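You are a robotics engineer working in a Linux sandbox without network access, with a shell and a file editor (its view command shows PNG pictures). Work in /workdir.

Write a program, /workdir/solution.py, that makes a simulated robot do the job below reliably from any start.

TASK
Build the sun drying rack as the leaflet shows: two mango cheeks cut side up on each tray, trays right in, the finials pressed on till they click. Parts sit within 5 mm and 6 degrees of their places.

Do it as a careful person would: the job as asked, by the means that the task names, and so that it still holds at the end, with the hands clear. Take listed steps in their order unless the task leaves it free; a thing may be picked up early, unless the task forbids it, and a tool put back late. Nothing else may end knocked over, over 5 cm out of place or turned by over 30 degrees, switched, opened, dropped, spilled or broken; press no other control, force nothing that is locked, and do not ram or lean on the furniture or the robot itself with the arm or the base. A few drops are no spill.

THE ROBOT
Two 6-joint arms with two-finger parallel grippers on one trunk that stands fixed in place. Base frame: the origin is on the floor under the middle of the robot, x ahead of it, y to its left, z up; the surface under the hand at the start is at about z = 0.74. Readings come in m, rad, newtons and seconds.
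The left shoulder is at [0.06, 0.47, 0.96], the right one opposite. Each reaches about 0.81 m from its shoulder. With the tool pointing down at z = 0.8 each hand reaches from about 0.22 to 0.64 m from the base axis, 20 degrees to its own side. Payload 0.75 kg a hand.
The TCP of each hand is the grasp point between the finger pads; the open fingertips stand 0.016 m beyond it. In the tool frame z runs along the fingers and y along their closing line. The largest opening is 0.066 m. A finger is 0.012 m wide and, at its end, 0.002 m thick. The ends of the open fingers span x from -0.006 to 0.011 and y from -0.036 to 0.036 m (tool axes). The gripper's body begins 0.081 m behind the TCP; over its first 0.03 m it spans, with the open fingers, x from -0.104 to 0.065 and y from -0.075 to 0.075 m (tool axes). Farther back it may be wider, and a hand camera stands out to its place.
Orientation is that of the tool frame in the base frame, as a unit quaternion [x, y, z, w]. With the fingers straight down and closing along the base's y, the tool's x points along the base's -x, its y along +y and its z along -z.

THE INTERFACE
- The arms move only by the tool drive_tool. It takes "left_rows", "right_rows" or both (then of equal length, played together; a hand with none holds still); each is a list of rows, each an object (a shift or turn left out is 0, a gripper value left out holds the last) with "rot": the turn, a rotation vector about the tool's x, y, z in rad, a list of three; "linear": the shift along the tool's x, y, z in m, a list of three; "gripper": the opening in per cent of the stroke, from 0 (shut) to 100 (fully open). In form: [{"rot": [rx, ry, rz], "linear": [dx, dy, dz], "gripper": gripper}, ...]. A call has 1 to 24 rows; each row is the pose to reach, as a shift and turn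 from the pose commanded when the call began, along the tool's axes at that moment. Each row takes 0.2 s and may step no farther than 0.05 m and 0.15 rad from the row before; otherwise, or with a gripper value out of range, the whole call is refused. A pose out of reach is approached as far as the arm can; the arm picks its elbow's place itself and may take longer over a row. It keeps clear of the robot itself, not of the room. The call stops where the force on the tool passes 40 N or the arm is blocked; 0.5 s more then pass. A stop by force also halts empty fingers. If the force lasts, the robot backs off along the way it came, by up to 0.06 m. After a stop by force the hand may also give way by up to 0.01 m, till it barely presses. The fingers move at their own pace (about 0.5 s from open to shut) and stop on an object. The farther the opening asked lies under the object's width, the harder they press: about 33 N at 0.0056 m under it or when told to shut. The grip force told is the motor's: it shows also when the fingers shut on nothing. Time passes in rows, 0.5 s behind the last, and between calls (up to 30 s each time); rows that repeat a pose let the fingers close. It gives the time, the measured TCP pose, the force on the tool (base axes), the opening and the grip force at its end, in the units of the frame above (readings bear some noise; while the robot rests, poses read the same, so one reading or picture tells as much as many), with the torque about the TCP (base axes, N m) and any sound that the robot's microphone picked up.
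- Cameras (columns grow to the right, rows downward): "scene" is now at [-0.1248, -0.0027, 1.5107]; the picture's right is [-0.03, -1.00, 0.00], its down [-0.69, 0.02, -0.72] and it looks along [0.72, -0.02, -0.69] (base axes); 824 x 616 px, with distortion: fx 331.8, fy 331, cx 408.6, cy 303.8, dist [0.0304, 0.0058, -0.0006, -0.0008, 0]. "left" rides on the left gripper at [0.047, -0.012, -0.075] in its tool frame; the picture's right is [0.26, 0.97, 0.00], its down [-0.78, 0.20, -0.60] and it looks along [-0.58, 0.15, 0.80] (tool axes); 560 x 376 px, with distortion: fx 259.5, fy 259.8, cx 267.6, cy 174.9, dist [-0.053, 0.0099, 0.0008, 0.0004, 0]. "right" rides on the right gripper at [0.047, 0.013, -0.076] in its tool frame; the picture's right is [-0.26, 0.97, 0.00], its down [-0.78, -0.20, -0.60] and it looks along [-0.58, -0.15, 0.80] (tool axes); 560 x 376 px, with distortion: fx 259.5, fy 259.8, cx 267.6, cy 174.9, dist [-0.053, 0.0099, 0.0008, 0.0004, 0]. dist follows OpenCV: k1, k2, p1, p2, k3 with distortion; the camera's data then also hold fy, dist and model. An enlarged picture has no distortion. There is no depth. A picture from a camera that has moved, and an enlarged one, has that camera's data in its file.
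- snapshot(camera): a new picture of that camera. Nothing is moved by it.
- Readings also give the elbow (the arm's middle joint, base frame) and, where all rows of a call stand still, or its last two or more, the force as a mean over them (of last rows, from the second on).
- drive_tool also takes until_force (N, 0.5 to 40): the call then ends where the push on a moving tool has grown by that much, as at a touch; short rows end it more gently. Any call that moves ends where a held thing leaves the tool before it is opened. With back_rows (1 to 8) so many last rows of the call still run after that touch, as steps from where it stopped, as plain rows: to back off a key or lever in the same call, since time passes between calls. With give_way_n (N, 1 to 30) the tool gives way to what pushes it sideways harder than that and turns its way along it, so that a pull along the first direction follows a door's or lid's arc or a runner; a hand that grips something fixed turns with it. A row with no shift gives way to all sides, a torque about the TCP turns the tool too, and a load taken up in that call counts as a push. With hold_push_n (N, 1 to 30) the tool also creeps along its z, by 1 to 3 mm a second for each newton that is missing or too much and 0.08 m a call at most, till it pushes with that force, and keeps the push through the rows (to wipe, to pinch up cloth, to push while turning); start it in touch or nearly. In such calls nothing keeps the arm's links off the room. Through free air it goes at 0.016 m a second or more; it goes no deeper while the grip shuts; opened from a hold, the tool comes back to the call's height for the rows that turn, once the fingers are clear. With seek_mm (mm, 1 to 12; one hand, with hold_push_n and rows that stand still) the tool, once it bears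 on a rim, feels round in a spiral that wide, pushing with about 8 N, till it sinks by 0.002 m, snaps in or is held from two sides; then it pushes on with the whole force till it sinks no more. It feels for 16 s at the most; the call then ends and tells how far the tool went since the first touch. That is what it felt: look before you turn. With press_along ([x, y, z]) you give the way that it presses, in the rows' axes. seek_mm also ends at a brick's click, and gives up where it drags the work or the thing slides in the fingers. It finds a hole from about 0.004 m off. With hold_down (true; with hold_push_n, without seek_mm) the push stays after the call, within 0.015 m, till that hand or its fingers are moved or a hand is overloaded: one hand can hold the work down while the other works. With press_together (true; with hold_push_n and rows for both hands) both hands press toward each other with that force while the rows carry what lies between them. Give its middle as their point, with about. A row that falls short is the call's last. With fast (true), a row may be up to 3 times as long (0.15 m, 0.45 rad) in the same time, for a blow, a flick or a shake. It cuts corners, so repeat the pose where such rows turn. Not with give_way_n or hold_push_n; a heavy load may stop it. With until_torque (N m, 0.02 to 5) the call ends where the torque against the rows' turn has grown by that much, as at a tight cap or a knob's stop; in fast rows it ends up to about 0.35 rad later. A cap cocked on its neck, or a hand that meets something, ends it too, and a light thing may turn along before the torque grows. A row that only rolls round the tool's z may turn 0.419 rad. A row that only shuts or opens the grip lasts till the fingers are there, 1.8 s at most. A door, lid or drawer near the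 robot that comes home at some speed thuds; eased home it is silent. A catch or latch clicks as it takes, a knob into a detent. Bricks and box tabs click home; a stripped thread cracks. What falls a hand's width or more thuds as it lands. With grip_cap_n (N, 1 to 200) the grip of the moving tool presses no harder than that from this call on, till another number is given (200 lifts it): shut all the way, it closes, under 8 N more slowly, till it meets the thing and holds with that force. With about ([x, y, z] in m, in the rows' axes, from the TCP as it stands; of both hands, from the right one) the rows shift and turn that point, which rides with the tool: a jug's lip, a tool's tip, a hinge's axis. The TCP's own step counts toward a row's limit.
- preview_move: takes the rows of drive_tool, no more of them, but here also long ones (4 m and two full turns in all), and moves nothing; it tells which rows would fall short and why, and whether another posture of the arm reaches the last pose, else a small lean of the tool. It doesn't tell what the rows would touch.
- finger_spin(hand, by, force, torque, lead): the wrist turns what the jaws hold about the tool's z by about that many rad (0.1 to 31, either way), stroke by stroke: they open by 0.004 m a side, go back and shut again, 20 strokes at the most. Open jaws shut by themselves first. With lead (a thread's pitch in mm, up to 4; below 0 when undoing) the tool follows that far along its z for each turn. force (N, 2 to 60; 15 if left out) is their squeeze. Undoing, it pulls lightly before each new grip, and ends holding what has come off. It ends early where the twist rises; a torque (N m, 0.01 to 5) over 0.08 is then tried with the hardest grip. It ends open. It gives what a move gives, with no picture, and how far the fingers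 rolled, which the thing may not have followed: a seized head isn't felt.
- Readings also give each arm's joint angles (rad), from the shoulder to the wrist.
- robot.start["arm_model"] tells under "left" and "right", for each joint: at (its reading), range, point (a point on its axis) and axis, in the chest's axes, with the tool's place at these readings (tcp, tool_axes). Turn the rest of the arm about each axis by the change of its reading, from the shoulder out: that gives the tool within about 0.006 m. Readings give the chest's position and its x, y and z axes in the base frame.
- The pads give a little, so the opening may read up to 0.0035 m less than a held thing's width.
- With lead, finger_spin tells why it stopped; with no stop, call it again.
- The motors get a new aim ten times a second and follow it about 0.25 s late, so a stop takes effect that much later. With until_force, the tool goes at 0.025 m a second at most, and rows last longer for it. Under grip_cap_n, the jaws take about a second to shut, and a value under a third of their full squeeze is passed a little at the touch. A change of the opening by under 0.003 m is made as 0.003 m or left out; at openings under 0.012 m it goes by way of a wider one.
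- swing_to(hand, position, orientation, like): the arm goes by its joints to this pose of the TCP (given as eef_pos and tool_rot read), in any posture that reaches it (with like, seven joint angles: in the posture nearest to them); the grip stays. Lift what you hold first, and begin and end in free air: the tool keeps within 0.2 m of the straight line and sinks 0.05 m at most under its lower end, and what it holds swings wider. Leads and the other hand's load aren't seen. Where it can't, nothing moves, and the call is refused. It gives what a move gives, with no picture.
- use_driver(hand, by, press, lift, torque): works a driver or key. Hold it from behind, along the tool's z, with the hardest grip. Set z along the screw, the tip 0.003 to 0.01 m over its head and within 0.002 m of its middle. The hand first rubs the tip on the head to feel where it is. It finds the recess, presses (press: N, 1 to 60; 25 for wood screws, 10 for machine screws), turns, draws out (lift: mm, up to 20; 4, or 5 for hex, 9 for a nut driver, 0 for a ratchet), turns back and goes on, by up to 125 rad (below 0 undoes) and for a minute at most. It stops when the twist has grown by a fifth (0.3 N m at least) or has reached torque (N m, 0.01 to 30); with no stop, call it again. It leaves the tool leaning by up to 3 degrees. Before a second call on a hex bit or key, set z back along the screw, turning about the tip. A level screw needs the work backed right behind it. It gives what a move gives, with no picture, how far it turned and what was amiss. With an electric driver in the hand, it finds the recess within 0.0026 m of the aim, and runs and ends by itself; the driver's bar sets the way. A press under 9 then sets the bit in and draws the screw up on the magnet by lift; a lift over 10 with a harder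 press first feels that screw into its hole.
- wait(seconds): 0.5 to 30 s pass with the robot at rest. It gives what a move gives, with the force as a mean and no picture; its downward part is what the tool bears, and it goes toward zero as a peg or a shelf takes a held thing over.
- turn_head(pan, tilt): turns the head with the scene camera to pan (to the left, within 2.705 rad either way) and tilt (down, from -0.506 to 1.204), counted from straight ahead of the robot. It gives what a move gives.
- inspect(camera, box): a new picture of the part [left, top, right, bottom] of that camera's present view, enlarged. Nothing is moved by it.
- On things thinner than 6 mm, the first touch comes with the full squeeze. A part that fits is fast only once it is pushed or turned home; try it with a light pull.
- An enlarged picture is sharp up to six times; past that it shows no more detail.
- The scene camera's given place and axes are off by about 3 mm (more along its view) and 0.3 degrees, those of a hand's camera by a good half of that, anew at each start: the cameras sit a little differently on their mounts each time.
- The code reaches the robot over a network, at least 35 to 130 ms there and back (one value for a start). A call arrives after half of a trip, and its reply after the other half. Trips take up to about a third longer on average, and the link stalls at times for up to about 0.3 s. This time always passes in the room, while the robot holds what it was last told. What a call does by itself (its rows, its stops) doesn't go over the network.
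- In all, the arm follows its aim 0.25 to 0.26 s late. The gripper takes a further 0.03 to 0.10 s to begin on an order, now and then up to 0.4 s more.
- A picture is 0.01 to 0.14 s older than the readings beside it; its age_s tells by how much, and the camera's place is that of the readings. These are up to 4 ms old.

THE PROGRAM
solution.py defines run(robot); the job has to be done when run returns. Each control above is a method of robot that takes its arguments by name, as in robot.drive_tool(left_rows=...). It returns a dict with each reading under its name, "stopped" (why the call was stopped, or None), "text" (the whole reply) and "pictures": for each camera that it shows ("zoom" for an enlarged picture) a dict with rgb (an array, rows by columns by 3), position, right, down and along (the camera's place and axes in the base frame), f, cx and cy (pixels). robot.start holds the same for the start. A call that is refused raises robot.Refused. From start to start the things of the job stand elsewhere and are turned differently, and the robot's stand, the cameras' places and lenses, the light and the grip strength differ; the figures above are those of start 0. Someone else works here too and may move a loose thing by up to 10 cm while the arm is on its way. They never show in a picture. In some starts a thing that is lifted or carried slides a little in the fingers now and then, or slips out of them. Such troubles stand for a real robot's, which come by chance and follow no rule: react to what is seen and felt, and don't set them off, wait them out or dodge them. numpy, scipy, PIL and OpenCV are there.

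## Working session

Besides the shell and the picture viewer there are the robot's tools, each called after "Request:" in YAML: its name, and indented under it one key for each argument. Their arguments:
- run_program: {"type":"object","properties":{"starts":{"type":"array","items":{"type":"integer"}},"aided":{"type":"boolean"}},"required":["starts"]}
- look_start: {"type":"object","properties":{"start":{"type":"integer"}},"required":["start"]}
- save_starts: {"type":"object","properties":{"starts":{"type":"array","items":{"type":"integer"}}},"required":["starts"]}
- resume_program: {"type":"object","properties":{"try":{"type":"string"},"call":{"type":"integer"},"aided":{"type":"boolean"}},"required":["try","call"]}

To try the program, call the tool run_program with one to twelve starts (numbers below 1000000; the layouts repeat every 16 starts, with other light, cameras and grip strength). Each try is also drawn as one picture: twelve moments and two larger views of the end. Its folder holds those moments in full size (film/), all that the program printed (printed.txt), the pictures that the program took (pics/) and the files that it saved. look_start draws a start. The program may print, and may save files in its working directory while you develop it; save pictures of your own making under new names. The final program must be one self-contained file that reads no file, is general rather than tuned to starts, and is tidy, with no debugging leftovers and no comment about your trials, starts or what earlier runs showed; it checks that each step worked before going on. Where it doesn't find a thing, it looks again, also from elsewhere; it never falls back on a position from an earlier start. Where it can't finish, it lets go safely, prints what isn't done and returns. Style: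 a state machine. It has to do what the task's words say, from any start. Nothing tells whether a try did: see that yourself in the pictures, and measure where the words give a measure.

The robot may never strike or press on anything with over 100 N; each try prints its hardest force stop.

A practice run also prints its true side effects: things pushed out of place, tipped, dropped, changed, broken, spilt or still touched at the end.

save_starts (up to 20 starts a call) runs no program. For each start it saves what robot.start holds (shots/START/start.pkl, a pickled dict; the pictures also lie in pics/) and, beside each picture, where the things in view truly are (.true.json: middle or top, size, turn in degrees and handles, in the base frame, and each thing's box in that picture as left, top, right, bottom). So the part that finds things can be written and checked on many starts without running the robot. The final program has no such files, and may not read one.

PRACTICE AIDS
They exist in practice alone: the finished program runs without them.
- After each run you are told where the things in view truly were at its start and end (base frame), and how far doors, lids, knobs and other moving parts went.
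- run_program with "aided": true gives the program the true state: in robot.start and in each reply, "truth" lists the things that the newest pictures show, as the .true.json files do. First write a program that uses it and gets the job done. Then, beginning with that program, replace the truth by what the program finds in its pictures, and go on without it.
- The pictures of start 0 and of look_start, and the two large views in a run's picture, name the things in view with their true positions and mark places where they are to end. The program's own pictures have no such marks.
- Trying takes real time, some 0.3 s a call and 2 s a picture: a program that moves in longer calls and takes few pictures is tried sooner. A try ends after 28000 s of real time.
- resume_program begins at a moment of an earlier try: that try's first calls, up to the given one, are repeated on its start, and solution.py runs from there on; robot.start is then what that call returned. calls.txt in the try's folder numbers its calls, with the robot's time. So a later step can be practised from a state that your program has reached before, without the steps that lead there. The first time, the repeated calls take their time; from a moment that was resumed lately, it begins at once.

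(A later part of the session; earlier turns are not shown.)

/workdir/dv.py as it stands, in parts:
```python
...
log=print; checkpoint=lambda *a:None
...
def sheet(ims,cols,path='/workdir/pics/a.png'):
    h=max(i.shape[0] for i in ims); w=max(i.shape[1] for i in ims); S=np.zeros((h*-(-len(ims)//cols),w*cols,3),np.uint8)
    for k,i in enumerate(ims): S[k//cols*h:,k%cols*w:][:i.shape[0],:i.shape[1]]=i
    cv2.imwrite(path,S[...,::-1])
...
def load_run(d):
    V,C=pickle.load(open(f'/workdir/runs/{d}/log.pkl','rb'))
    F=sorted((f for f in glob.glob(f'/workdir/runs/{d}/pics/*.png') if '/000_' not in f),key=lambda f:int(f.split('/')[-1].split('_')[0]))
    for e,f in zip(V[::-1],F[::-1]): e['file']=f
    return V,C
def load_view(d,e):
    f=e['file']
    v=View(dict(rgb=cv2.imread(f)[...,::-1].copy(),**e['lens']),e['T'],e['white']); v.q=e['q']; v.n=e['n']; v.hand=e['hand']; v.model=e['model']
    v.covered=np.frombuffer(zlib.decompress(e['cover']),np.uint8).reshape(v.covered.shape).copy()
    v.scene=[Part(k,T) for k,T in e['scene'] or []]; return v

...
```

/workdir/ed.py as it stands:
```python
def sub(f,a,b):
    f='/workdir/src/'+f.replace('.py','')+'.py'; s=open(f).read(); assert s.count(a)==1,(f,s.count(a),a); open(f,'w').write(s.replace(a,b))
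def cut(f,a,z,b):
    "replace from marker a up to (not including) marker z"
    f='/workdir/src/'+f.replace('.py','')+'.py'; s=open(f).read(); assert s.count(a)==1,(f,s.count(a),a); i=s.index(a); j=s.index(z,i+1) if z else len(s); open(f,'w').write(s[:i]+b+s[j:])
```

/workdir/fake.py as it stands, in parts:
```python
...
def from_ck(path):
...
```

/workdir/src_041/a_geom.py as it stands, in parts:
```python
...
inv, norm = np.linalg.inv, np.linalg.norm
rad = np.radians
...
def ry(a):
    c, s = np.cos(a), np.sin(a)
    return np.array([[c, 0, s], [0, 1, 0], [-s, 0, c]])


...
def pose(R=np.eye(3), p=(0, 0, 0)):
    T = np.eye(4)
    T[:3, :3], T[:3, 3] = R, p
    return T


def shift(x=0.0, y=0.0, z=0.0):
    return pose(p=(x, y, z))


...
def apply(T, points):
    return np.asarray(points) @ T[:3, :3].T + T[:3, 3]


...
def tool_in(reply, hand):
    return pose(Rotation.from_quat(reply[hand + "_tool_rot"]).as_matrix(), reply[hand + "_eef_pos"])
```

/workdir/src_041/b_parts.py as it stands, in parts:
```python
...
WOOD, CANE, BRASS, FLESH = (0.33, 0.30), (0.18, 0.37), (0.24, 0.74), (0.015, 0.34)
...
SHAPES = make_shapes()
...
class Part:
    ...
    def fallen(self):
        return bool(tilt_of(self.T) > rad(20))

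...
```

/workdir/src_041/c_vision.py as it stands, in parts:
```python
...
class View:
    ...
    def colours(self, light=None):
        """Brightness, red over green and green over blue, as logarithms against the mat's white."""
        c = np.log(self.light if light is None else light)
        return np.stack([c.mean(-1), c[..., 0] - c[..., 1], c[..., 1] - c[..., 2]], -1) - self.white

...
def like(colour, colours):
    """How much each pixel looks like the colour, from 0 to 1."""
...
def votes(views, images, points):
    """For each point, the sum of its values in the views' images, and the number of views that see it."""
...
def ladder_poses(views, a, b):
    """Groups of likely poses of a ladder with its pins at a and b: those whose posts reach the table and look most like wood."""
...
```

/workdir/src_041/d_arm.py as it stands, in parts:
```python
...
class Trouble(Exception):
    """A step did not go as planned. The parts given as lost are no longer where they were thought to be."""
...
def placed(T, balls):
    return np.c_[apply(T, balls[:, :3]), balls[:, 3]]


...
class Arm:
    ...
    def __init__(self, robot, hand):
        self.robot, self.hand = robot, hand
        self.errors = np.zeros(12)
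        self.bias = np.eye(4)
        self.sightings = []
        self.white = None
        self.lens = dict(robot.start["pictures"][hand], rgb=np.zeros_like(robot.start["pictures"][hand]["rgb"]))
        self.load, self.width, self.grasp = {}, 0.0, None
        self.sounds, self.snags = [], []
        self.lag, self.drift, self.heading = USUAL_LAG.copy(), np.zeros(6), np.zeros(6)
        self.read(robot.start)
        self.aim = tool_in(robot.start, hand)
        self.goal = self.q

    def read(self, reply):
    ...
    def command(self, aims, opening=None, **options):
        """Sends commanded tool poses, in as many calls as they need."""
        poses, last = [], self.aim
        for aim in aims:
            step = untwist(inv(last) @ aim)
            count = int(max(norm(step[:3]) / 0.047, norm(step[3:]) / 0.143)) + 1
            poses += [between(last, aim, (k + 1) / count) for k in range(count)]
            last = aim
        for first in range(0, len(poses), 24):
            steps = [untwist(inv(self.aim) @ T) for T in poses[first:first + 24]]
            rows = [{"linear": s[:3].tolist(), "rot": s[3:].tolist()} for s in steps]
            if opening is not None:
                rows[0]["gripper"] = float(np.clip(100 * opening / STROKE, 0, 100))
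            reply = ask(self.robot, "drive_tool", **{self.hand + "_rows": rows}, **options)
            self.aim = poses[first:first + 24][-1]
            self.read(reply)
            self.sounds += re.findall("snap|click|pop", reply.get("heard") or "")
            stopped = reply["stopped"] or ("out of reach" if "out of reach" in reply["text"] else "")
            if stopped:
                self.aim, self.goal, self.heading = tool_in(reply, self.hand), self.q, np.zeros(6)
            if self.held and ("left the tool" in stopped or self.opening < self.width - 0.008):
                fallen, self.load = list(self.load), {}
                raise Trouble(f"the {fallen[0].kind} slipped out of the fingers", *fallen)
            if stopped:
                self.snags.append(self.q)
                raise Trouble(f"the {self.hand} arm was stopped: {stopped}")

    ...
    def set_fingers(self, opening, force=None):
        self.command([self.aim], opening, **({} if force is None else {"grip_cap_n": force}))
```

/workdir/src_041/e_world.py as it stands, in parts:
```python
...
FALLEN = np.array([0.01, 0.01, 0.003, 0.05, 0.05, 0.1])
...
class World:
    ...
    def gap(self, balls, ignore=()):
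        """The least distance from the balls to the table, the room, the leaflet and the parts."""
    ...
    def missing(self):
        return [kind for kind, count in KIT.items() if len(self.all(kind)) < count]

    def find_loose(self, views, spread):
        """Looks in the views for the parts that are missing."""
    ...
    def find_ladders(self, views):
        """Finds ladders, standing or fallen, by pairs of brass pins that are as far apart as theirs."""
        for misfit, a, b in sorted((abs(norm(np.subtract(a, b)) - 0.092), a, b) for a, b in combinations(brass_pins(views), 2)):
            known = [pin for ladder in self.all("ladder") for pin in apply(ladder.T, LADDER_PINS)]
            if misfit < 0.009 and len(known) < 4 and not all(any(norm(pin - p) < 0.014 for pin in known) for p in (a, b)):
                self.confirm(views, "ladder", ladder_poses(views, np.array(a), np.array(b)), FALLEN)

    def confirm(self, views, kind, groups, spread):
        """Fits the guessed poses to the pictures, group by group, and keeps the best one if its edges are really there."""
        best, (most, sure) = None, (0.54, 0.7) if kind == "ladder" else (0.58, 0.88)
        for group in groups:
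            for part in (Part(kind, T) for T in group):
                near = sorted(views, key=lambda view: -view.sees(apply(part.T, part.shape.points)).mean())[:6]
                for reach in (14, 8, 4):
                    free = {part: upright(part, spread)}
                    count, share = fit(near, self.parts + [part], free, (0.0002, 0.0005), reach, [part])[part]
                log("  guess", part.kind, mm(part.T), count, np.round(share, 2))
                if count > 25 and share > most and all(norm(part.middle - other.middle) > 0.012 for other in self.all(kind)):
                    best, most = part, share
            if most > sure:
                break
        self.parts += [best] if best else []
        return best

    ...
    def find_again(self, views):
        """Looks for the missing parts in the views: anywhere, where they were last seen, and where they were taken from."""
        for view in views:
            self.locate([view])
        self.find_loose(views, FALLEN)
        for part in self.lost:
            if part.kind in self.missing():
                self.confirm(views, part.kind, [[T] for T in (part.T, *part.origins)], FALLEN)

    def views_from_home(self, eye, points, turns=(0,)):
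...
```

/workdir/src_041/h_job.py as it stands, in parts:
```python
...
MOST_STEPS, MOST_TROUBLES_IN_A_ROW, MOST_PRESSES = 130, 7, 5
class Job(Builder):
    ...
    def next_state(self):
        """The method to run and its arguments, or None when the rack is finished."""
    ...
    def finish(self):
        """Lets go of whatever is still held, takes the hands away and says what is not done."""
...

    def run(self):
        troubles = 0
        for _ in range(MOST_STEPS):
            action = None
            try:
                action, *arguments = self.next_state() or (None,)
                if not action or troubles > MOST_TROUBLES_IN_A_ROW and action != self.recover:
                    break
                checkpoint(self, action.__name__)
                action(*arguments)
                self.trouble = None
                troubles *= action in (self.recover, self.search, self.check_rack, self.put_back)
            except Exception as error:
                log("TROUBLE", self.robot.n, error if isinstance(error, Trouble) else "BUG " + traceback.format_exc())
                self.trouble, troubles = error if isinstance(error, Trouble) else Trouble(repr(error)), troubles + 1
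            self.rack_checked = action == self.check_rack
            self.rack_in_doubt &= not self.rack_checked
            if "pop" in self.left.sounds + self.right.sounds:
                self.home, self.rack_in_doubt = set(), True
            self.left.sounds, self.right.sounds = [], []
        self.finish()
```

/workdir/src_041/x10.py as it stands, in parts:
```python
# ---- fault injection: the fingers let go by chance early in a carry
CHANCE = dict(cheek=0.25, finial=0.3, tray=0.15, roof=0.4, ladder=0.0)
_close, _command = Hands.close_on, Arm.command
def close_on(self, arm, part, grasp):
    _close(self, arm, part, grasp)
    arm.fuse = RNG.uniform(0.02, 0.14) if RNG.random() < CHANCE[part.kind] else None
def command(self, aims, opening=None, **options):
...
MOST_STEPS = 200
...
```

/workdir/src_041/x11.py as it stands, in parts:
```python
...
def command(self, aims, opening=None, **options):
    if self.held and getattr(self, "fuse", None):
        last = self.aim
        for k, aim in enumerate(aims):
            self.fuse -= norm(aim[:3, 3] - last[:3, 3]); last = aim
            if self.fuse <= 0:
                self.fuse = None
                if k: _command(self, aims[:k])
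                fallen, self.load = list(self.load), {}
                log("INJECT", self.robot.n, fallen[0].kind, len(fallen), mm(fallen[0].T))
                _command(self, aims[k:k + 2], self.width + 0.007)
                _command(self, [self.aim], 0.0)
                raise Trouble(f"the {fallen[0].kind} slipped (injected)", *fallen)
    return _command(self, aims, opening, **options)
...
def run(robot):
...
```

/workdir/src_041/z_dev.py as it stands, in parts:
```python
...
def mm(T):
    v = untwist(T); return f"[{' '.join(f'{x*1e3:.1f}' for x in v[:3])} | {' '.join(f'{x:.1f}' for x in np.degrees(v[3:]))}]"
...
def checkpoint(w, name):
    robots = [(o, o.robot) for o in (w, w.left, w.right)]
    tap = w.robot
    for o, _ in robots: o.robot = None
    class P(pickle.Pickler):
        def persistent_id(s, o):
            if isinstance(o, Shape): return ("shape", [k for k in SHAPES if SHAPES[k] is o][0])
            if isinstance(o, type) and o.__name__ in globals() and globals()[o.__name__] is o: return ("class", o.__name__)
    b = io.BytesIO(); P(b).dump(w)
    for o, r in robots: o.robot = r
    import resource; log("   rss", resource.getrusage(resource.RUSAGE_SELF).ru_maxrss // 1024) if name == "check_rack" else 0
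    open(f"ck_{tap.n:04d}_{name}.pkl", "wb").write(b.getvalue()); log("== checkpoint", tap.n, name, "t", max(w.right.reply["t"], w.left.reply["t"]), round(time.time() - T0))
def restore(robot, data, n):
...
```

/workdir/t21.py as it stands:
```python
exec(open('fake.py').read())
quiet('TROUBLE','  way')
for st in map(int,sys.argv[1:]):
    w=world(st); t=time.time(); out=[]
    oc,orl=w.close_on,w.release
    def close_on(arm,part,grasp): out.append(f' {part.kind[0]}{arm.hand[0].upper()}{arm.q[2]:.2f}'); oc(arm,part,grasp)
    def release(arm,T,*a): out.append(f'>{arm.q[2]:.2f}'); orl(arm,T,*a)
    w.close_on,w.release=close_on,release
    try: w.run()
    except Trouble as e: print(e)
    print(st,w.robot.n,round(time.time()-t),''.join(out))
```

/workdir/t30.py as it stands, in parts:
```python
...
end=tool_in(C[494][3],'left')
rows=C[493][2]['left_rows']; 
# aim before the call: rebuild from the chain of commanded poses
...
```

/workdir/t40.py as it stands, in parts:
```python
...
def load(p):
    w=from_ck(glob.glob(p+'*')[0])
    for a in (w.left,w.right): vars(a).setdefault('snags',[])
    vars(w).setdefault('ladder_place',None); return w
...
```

```bash
cd /workdir && python3 - <<'EOF'
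from ed import *
sub('d_arm','''                fallen, self.load = list(self.load), {}
''','''                fallen, self.load, self.goal = list(self.load), {}, self.q
''')
sub('x10','''                raise Trouble(f"the {fallen[0].kind} slipped (injected)"''','''                self.goal = self.q
                raise Trouble(f"the {fallen[0].kind} slipped (injected)"''')
EOF
grep -n "goal" src/x11.py; python3 - <<'EOF'
from dv import *
import re
for f in sorted(glob.glob('/workdir/runs/0*_start*/log.txt')):
    d=f.split('/')[-2]
    if d[:3] not in ('018','027','028','030','031','032','033','041','042'): continue
    L=open(f).read().split('\n'); st=None
    for l in L:
        if l.startswith('== checkpoint'): st=l.split()[3]
        if l.startswith('pick'): pk=l
        if l.startswith('TROUBLE') and 'slipped out' in l:
            n=int(l.split()[1])
            try: V,C=pickle.load(open(f.replace('log.txt','log.pkl'),'rb'))
            except: continue
            C={c[0]:c for c in C}; _,name,kw,r=C[n]; h='left' if 'left_rows' in kw else 'right'
            k=n
            while not('grip_cap_n' in C[k][2]): k-=1
            p0=np.array(C[k][3][h+'_eef_pos']); p1=np.array(r[h+'_eef_pos'])
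            print(d,n,l.split()[3],st,h,'calls after grip',n-k,'dt',round(r['t']-C[k][3]['t'],1),'from',p0.round(2),'moved',((p1-p0)*1e3).round(0),(r['stopped'] or '')[:22], len(kw[h+'_rows']), r.get('heard') or '')
EOF
```

```text
018_start12 492 tray slide_in right calls after grip 2 dt 3.6 from [ 0.35 -0.02  0.77] moved [-14.  -8.  90.] stopped in row 5 (righ 9 
018_start12 632 roof lay_roof right calls after grip 2 dt 5.0 from [ 0.57 -0.36  0.78] moved [-1. -2. 72.] stopped in row 6 (righ 24 
027_start17 112 ladder stand_ladder right calls after grip 1 dt 2.0 from [ 0.52 -0.22  0.91] moved [ 2.  2. 34.] stopped in row 5 (righ 5 
028_start30 194 tray draw_out right calls after grip 2 dt 4.6 from [ 0.44 -0.05  0.81] moved [-100.    0.    6.] stopped in row 13 (rig 22 
031_start48 396 tray slide_in left calls after grip 1 dt 2.3 from [0.35 0.33 0.77] moved [ 1.  2. 30.] stopped in row 7 (left 7 
031_start48 705 roof lay_roof right calls after grip 4 dt 6.8 from [ 0.59 -0.35  0.78] moved [-11.  -3.  28.] stopped in row 2 (righ 4 
031_start49 62 ladder stand_ladder right calls after grip 2 dt 3.6 from [ 0.48 -0.16  0.93] moved [-2. 37. 28.] stopped in row 4 (righ 14 
031_start53 573 tray slide_in right calls after grip 1 dt 2.1 from [ 0.44 -0.12  0.77] moved [-0. -1. 29.] stopped in row 5 (righ 5 
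031_start58 341 tray slide_in right calls after grip 9 dt 13.5 from [ 0.33 -0.05  0.77] moved [34. -4. 40.] stopped in row 1 (righ 1 
031_start60 60 ladder stand_ladder right calls after grip 1 dt 2.2 from [ 0.53 -0.15  0.93] moved [-1. -2. 27.] stopped in row 5 (righ 5 
033_start94 62 ladder stand_ladder right calls after grip 2 dt 3.1 from [ 0.47 -0.19  0.94] moved [ 0. 16. 30.] stopped in row 2 (righ 13 
033_start94 154 cheek move_aside right calls after grip 4 dt 10.1 from [ 0.4  -0.1   0.78] moved [-25. -45.  26.] stopped in row 17 (rig 24 
041_start101 209 tray slide_in left calls after grip 4 dt 7.7 from [0.56 0.11 0.77] moved [-70.  -0.  48.] stopped in row 8 (left 24 
041_start101 349 tray slide_in right calls after grip 1 dt 2.2 from [ 0.4  -0.08  0.77] moved [ 1.  1. 30.] stopped in row 5 (righ 5 
041_start102 397 tray slide_in right calls after grip 2 dt 3.7 from [ 0.34 -0.02  0.77] moved [-4.  2. 69.] stopped in row 5 (righ 7 
041_start102 583 cheek lay_cheek right calls after grip 2 dt 4.0 from [ 0.45 -0.39  0.78] moved [-7. 48. 33.] stopped in row 6 (righ 24 
041_start103 230 tray slide_in right calls after grip 1 dt 2.2 from [ 0.35 -0.02  0.77] moved [ 1.  0. 30.] stopped in row 5 (righ 5 
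041_start106 446 tray slide_in left calls after grip 5 dt 12.6 from [0.51 0.28 0.77] moved [-126.  -66.   55.] stopped in row 13 (lef 24 
041_start110 427 tray slide_in left calls after grip 5 dt 11.9 from [0.47 0.3  0.77] moved [-37. -35.  54.] stopped in row 9 (left 24 
042_start122 803 cheek lay_cheek right calls after grip 8 dt 8.7 from [ 0.42 -0.08  0.79] moved [ -3.   1. -10.] stopped in row 3 (righ 3 
042_start122 830 cheek lay_cheek right calls after grip 8 dt 9.2 from [ 0.42 -0.08  0.79] moved [-1.  1. -7.] stopped in row 3 (righ 3 
042_start122 934 cheek lay_cheek right calls after grip 8 dt 8.4 from [ 0.41 -0.08  0.79] moved [-2. -1. -8.] stopped in row 3 (righ 3 
042_start124 263 cheek move_aside right calls after grip 1 dt 1.7 from [ 0.4  -0.1   0.77] moved [ 2.  3. 34.]  5 
042_start125 348 tray slide_in right calls after grip 2 dt 3.5 from [ 0.29 -0.06  0.77] moved [21. -2. 44.] stopped in row 3 (righ 3 
042_start125 478 tray slide_in left calls after grip 5 dt 12.2 from [0.31 0.29 0.77] moved [ -9.   4. 105.] stopped in row 10 (lef 24 
042_start125 690 tray slide_in right calls after grip 2 dt 6.1 from [ 0.29 -0.06  0.77] moved [ 1. -3. 91.] stopped in row 12 (rig 24 
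042_start128 188 tray slide_in left calls after grip 1 dt 2.0 from [0.51 0.17 0.77] moved [-0.  1. 27.] stopped in row 5 (left 5 
```

```bash
cd /workdir && ls runs/042_start121/film; grep -E "INJECT|checkpoint" runs/042_start121/log.txt | awk '$3>500 && $3<640 || $2>500' | head -12 | cut -c1-120; grep -E "INJECT 639|INJECT 415" runs/042_start124/log.txt;  grep -E "INJECT 588" runs/042_start122/log.txt; python3 - <<'EOF'
from dv import *
ims=[]
for d in ('042_start121','042_start124','042_start122'):
    V,C=load_run(d)
    n0={'042_start121':558,'042_start124':641,'042_start122':590}[d]
    es=[e for e in V if e['n']>n0][4:8]
    for e in es[::2]:
        v=load_view(d,e); im=np.ascontiguousarray(np.rot90(v.rgb,2)); im=cv2.resize(im,(560,376)); cv2.putText(im,d[-3:]+' '+str(e['n']),(5,20),0,.7,(255,255,0),2); ims.append(im)
sheet(ims,2)
EOF
```

```text
00_0s.png
01_36s.png
02_74s.png
03_144s.png
04_215s.png
05_302s.png
06_470s.png
07_653s.png
08_854s.png
09_999s.png
10_1182s.png
11_1322s.png
== checkpoint 0 survey t 0.0 0
== checkpoint 54 stand_ladder t 92.0 291
== checkpoint 84 stand_ladder t 157.6 360
== checkpoint 147 move_aside t 247.7 481
== checkpoint 164 slide_in t 277.6 514
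== checkpoint 205 draw_out t 326.7 590
== checkpoint 223 lay_cheek t 359.5 624
== checkpoint 240 lay_cheek t 386.3 652
== checkpoint 258 slide_in t 415.3 682
== checkpoint 289 slide_in t 449.8 731
== checkpoint 302 recover t 473.1 752
== checkpoint 305 search t 485.6 759
INJECT 415 tray 1 [393.5 -11.5 816.9 | 0.1 0.5 0.8]
INJECT 639 tray 1 [503.4 -10.3 879.5 | -0.2 0.0 0.8]
INJECT 588 tray 1 [476.4 -74.1 879.7 | -0.2 0.0 -1.1]
```

View /workdir/pics/a.png

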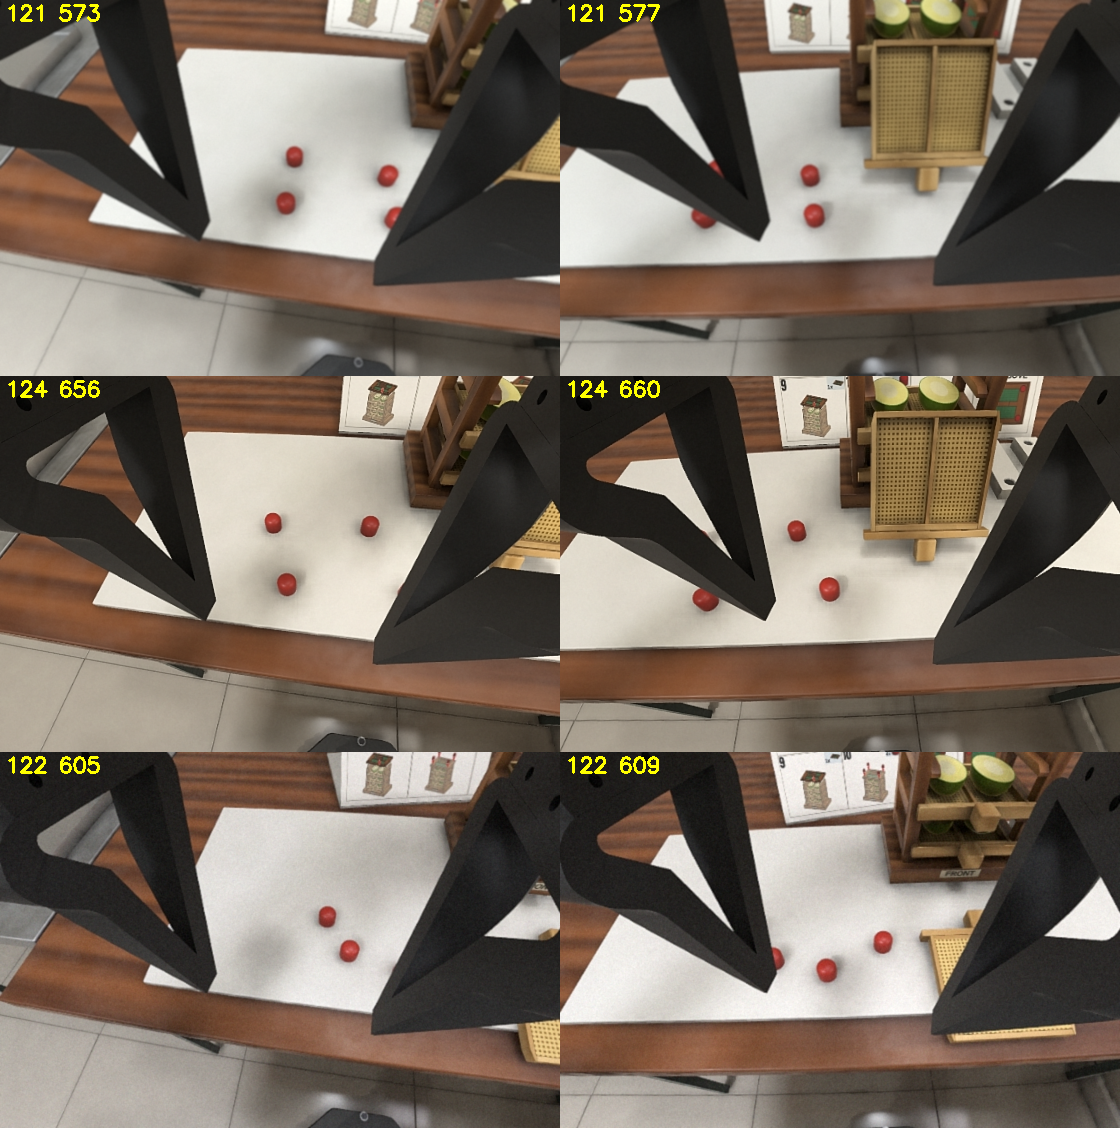

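```bash
cd /workdir && ls runs/042_start121 runs/042_start124 | grep -E "search" | tr '\n' ' '; python3 - <<'EOF'
from ed import *
sub('e_world','''            if part.kind in self.missing():
                self.confirm(views, part.kind, [[T] for T in (part.T, *part.origins)], FALLEN)
''','''            if part.kind in self.missing():
                self.confirm(views, part.kind, [[T] for T in (part.T, *part.origins)], FALLEN)
''')
sub('e_world','''        self.find_loose(views, FALLEN)
        for part in self.lost:''','''        for tray in self.lost:
            if tray.kind == "tray" and "tray" in self.missing() and norm((tray.at - self.base.at)[:2]) < 0.17:
                self.confirm(views, "tray", self.leaning_poses(views), FALLEN)
        self.find_loose(views, FALLEN)
        for part in self.lost:''')
sub('e_world','''    def confirm(self, views''','''    def leaning_poses(self, views):
        """Groups of likely poses of a tray that leans on the rack's front: those that touch something and look most like cane."""
        floor = np.array([(x, y, 0.003) for x in np.linspace(-0.04, 0.066, 6) for y in np.linspace(-0.054, 0.054, 5)])
        poses = [self.base.T @ shift(x, y, z) @ pose(ry(-rad(pitch))) for x in np.arange(-0.15, -0.03, 0.008)
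                 for y in (-0.012, 0, 0.012) for z in np.arange(0.02, 0.13, 0.008) for pitch in range(16, 75, 8)]
        canes = [like(CANE, view.colours()) for view in views]
        total, count = votes(views, canes, np.reshape([apply(T, floor) for T in poses], (-1, 3)))
        best = (poses[k] for k in np.argsort(-(total / (count + 1)).reshape(-1, len(floor)).mean(1))[:400])
        return [[T] for T in best if abs(self.gap(placed(T, SHAPES["tray"].balls))) < 0.006][:8]

    def confirm(self, views''')
EOF
cat > t45.py <<'EOF'
exec(open('fake.py').read())
for d,n in (('042_start121',0),('042_start124',0)):
    V,C=load_run(d)
    inj=[int(l.split()[1]) for l in open(f'runs/{d}/log.txt') if l.startswith('INJECT') and 'tray' in l][-1]
    ck=[f for f in sorted(glob.glob(f'runs/{d}/ck_*_search.pkl')) if int(f.split('_')[-2])>inj][0]; n=int(ck.split('_')[-2])
    for sel in (slice(0,4),slice(4,28)):
        w=from_ck(ck); views=[load_view(d,e) for e in [e for e in V if e['n']>n][sel]]
        t=time.time(); G=w.leaning_poses(views); print(d,len(views),len(G),round(time.time()-t,1),[p.kind for p in w.lost])
        dv.log=lambda *a:print('    ',*a)
        p=w.confirm(views,'tray',G,FALLEN)
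        if p: print('found',mm(inv(w.base.T)@p.T))
EOF
python3 t45.py
```

```text
ck_0305_search.pkl ck_0402_search.pkl ck_0495_search.pkl ck_0559_search.pkl ck_0621_search.pkl ck_0684_search.pkl ck_0746_search.pkl ck_0145_search.pkl ck_0171_search.pkl ck_0246_search.pkl ck_0264_search.pkl ck_0302_search.pkl ck_0418_search.pkl ck_0504_search.pkl ck_0642_search.pkl ck_0704_search.pkl 042_start121 4 8 0.6 ['tray']
       guess tray [451.6 -15.  803.4   0.6 -53.6   0.5] 514 0.95
found [-121.5   -2.3   55.4    0.2  -53.6   -0.4]
042_start121 24 8 1.4 ['tray']
       guess tray [451.6 -15.3 803.5   0.4 -53.4   0.4] 648 0.94
found [-121.6   -2.6   55.5   -0.   -53.4   -0.5]
042_start124 4 8 0.5 ['tray']
       guess tray [458.  -12.6 808.5   0.9 -60.2   0. ] 503 0.95
found [-112.2   -2.1   60.5    0.6  -60.2   -0.5]
042_start124 24 8 1.4 ['tray']
       guess tray [458.3 -12.9 807.9   0.6 -59.9  -0.1] 620 0.92
found [-112.    -2.5   59.9    0.3  -59.9   -0.7]
```

```bash
cd /workdir && cat > t45.py <<'EOF'
exec(open('fake.py').read())
for f in sorted(glob.glob('runs/04[12]_start*/log.txt')):
    d=f.split('/')[1]; V,C=load_run(d)
    for inj in [int(l.split()[1]) for l in open(f) if l.startswith('TROUBLE') and 'tray slipped' in l]:
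        ck=[f for f in sorted(glob.glob(f'runs/{d}/ck_*_search.pkl')) if int(f.split('_')[-2])>=inj][0]; n=int(ck.split('_')[-2])
        w=from_ck(ck); views=[load_view(d,e) for e in [e for e in V if e['n']>n][:4]]
        tray=[p for p in w.lost if p.kind=='tray'][0]
        if norm((tray.at-w.base.at)[:2])>.17: continue
        sh=[]; dv.log=lambda *a:sh.append(a[-1]) if 'guess' in a[0] else print('   ',*a) if a[0].startswith(('TROUBLE','pick')) else None
        p=w.confirm(views,'tray',w.leaning_poses(views),FALLEN)
        print(d,inj,mm(inv(w.base.T)@tray.T)[:3],np.array(sh),p and mm(inv(w.base.T)@p.T))
        if p and d[-3:] in('121','124'):
            w.lost=[]; a,*args=w.next_state(); print(a.__name__); a(*args); print(w.next_state()[0].__name__)
EOF
python3 t45.py
```

```text
041_start101 349 [-164.3   -0.    30.5] [0.22 0.3  0.26 0.28 0.22 0.25 0.18 0.25] None
041_start102 397 [-168.7    2.2   70. ] [0.26 0.45 0.62 0.34 0.67 0.25 0.46 0.49] [-34.3   2.   41.1  -0.6 -56.4  -2.1]
041_start103 230 [-164.5   -0.4   30.3] [0.32 0.23 0.33 0.31 0.29 0.25 0.21 0.17] None
042_start120 246 [-140.9   -0.2   38.8] [0.36 0.29 0.44 0.45 0.44 0.47 0.36 0.43] None
042_start121 558 [-123.2   -2.3  129.6] [0.95] [-121.5   -2.3   55.4    0.2  -53.6   -0.4]
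bring_tray
    pick tray right grasp [ -54.6    0.    21.    -0.  -175.    -0. ]
lay_cheek
042_start122 191 [-131.1    0.6   40.7] [0.93] [-131.4   -0.2   12.7    0.1  -10.    -0.2]
042_start122 590 [-89.6  -0.3 131.7] [0.46 0.58 0.55 0.39 0.38 0.52 0.51 0.34] [-43.5  -1.1  38.2  -2.1 -87.9  -0.7]
042_start123 278 [-166.1   -1.5   17.1] [0.34 0.3  0.36 0.15 0.33 0.24 0.3  0.25] None
042_start124 641 [-66.9  -0.3 131.5] [0.95] [-112.2   -2.1   60.5    0.6  -60.2   -0.5]
bring_tray
    pick tray right grasp [ -54.6    0.    21.    -0.  -175.    -0. ]
lay_cheek
042_start125 348 [-144.7    0.9   43.7] [0.33 0.23 0.18 0.24 0.36 0.28 0.44 0.29] None
042_start125 518 [-165.8    2.     0. ] [0.3  0.28 0.32 0.26 0.31 0.29 0.31 0.3 ] None
042_start125 690 [-166.2   -1.8   90.6] [0.53 0.56 0.53 0.52 0.48 0.47 0.49 0.52] None
042_start126 391 [-132.1    0.4   40. ] [0.92] [-129.7    0.6   12.1    0.1  -10.1    0.1]
042_start133 632 [-167.3   -3.6    0. ] [0.32 0.32 0.18 0.36 0.33 0.28 0.26 0.26] None
```

```bash
cd /workdir && python3 - <<'EOF'
from ed import *
sub('e_world','self.confirm(views, "tray", self.leaning_poses(views), FALLEN)','self.confirm(views, "tray", self.leaning_poses(views), FALLEN, 0.8)')
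sub('e_world','''    def confirm(self, views, kind, groups, spread):
        """Fits the guessed poses to the pictures, group by group, and keeps the best one if its edges are really there."""
        best, (most, sure) = None, (0.54, 0.7) if kind == "ladder" else (0.58, 0.88)
''','''    def confirm(self, views, kind, groups, spread, least=0.58, sure=0.88):
        """Fits the guessed poses to the pictures, group by group, and keeps the best one if enough of its edges are there."""
        best, most = None, least
''')
sub('e_world','ladder_poses(views, np.array(a), np.array(b)), FALLEN)','ladder_poses(views, np.array(a), np.array(b)), FALLEN, 0.54, 0.7)')
cut('h_job','    def run(self):',None,'''    def run(self):
        troubles = 0
        for _ in range(MOST_STEPS):
            action = None
            try:
                action, *arguments = self.next_state() or (None,)
                if not action:
                    break
                checkpoint(self, action.__name__)
                action(*arguments)
                self.trouble = None
                troubles *= action in (self.recover, self.search, self.check_rack, self.put_back)
            except Exception as error:
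                log("TROUBLE", self.robot.n, error if isinstance(error, Trouble) else "BUG " + traceback.format_exc())
                self.trouble, troubles = error if isinstance(error, Trouble) else Trouble(repr(error)), troubles + 1
            if troubles > MOST_TROUBLES_IN_A_ROW and action == self.recover:
                break
            self.rack_checked = action == self.check_rack
            self.rack_in_doubt &= not self.rack_checked
            if "pop" in self.left.sounds + self.right.sounds:
                self.home, self.rack_in_doubt = set(), True
            self.left.sounds, self.right.sounds = [], []
        self.finish()
''')
EOF
grep -n "confirm(" src/*.py | cut -c1-170; grep -E "INJECT|TROUBLE|pick|closed|put" runs/042_start131/log.txt | sed -n '/INJECT 254/,$p' | cut -c1-140 | head -30; cat src/x11.py
```

```text
src/e_world.py:399:        part = self.confirm(views, kind, ([self.resting(kind, P) for P in group] for group in groups), spread)
src/e_world.py:420:                self.confirm(views, kind, [[T], [self.resting(kind, T)]][:1 + (spread is FALLEN)], spread)
src/e_world.py:427:                self.confirm(views, "ladder", ladder_poses(views, np.array(a), np.array(b)), FALLEN, 0.54, 0.7)
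src/e_world.py:439:    def confirm(self, views, kind, groups, spread, least=0.58, sure=0.88):
src/e_world.py:473:                self.confirm(views, "tray", self.leaning_poses(views), FALLEN, 0.8)
src/e_world.py:477:                self.confirm(views, part.kind, [[T] for T in (part.T, *part.origins)], FALLEN)
INJECT 254 cheek 1 [370.7 -185.4 780.0 | -0.1 0.2 -72.0]
TROUBLE 256 the cheek slipped (injected)
pick cheek right grasp [-2.0 -0.0 28.0 | 180.0 0.0 0.0]
  closed 0.04 5.6 [1.1 0.3 2.9 | -0.0 0.0 0.1]
INJECT 276 cheek 1 [372.2 -173.6 780.5 | 1.2 -1.7 -66.8]
TROUBLE 278 the cheek slipped (injected)
pick cheek right grasp [-2.0 -0.0 28.0 | 180.0 0.0 0.0]
  closed 0.041 3.3 [1.9 -0.6 0.9 | 0.1 -0.0 -0.1]
INJECT 298 cheek 1 [372.3 -114.0 783.4 | 0.8 -1.0 -37.2]
TROUBLE 300 the cheek slipped (injected)
pick cheek right grasp [2.0 0.0 28.0 | 0.0 180.0 0.0]
  closed 0.04 5.4 [-2.3 0.9 0.6 | -0.2 -0.5 -0.1]
INJECT 325 cheek 1 [367.0 -181.5 752.4 | -0.7 0.6 0.1]
TROUBLE 327 the cheek slipped (injected)
pick cheek right grasp [-2.0 -0.0 28.0 | 180.0 0.0 0.0]
  closed 0.0403 4.6 [-0.4 0.8 1.2 | -0.2 0.2 -0.4]
INJECT 346 cheek 1 [369.0 -144.4 780.7 | -0.0 -0.7 1.5]
TROUBLE 348 the cheek slipped (injected)
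pick cheek right grasp [-24.0 -0.0 28.0 | 180.0 0.0 0.0]
  closed 0.0364 2.5 [-0.1 -0.6 0.5 | 0.0 0.2 -0.3]
INJECT 370 cheek 1 [367.4 -181.8 766.6 | 0.4 2.4 -2.2]
TROUBLE 372 the cheek slipped (injected)
pick cheek right grasp [-2.0 -0.0 28.0 | 180.0 0.0 0.0]
TROUBLE 386 the cheek is not where it was
pick cheek right grasp [-2.0 -0.0 28.0 | 180.0 0.0 0.0]
  closed 0.0407 2.1 [0.6 1.3 -0.2 | -0.2 -0.1 0.3]
INJECT 404 cheek 1 [361.5 -248.7 776.9 | -0.9 -0.7 6.5]
TROUBLE 406 the cheek slipped (injected)
# ---- fault injection: one ladder drop, then stop when both ladders stand
_close, _command = Hands.close_on, Arm.command
PICKS = [0]
def close_on(self, arm, part, grasp):
    _close(self, arm, part, grasp); PICKS[0] += 1
    arm.fuse = RNG.uniform(0.05, 0.17) if PICKS[0] == WHICH else None
def command(self, aims, opening=None, **options):
    if self.held and getattr(self, "fuse", None):
        last = self.aim
        for k, aim in enumerate(aims):
            self.fuse -= norm(aim[:3, 3] - last[:3, 3]); last = aim
            if self.fuse <= 0:
                self.fuse = None
                if k: _command(self, aims[:k])
                fallen, self.load = list(self.load), {}
                log("INJECT", self.robot.n, fallen[0].kind, len(fallen), mm(fallen[0].T))
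                _command(self, aims[k:k + 2], self.width + 0.007)
                _command(self, [self.aim], 0.0)
                raise Trouble(f"the {fallen[0].kind} slipped (injected)", *fallen)
    return _command(self, aims, opening, **options)
Hands.close_on, Arm.command = close_on, command
Job.tray_state = lambda *a: None
def run(robot):
    global RNG, WHICH
    RNG = np.random.default_rng(int(robot.start["pictures"]["left"]["rgb"].sum())); WHICH = RNG.choice([1, 1, 2, 2, 3])
    w = Job(Tap(robot)); tap = w.robot
    try:
        w.run()
    except Exception as e:
        print("ended by", repr(e)); log(traceback.format_exc())
    dump(tap)
```

```bash
cd /workdir && python3 - <<'EOF'
from ed import *
sub('x11','''                raise Trouble(f"the {fallen[0].kind} slipped (injected)"''','''                self.goal = self.q
                raise Trouble(f"the {fallen[0].kind} slipped (injected)"''')
sub('x10','CHANCE = dict(cheek=0.25, finial=0.3, tray=0.15, roof=0.4, ladder=0.0)','CHANCE = dict(cheek=0.08, finial=0.15, tray=0.12, roof=0.3, ladder=0.12)')
sub('x10','RNG.uniform(0.02, 0.14)','RNG.uniform(0.02, 0.18)')
EOF
cat > sumup.sh <<'EOF'
#!/bin/bash
# sumup.sh 043 : troubles per start
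for d in runs/$1_start*; do echo -n "${d#*start}: "; grep -E "TROUBLE|INJECT" $d/log.txt | grep -v "(injected)" | cut -c1-70 | awk '{ if ($1=="INJECT") s="I" $2 " " $3 $4; else {$1=""; s=$0}; if (s!=l) printf "%s;", s; l=s }' | cut -c1-600; echo " => $(tail -1 $d/printed.txt | cut -c1-30)"; done
EOF
chmod +x sumup.sh; timeout 300 python3 t21.py 3 | cut -c1-60 | tail -2; ./mk.sh x10.py
```

```text
The rack is built.
3 399 35  lR1.94>1.21 lR0.97>0.96 cR1.83>1.90 fL0.93>1.21 tL
```

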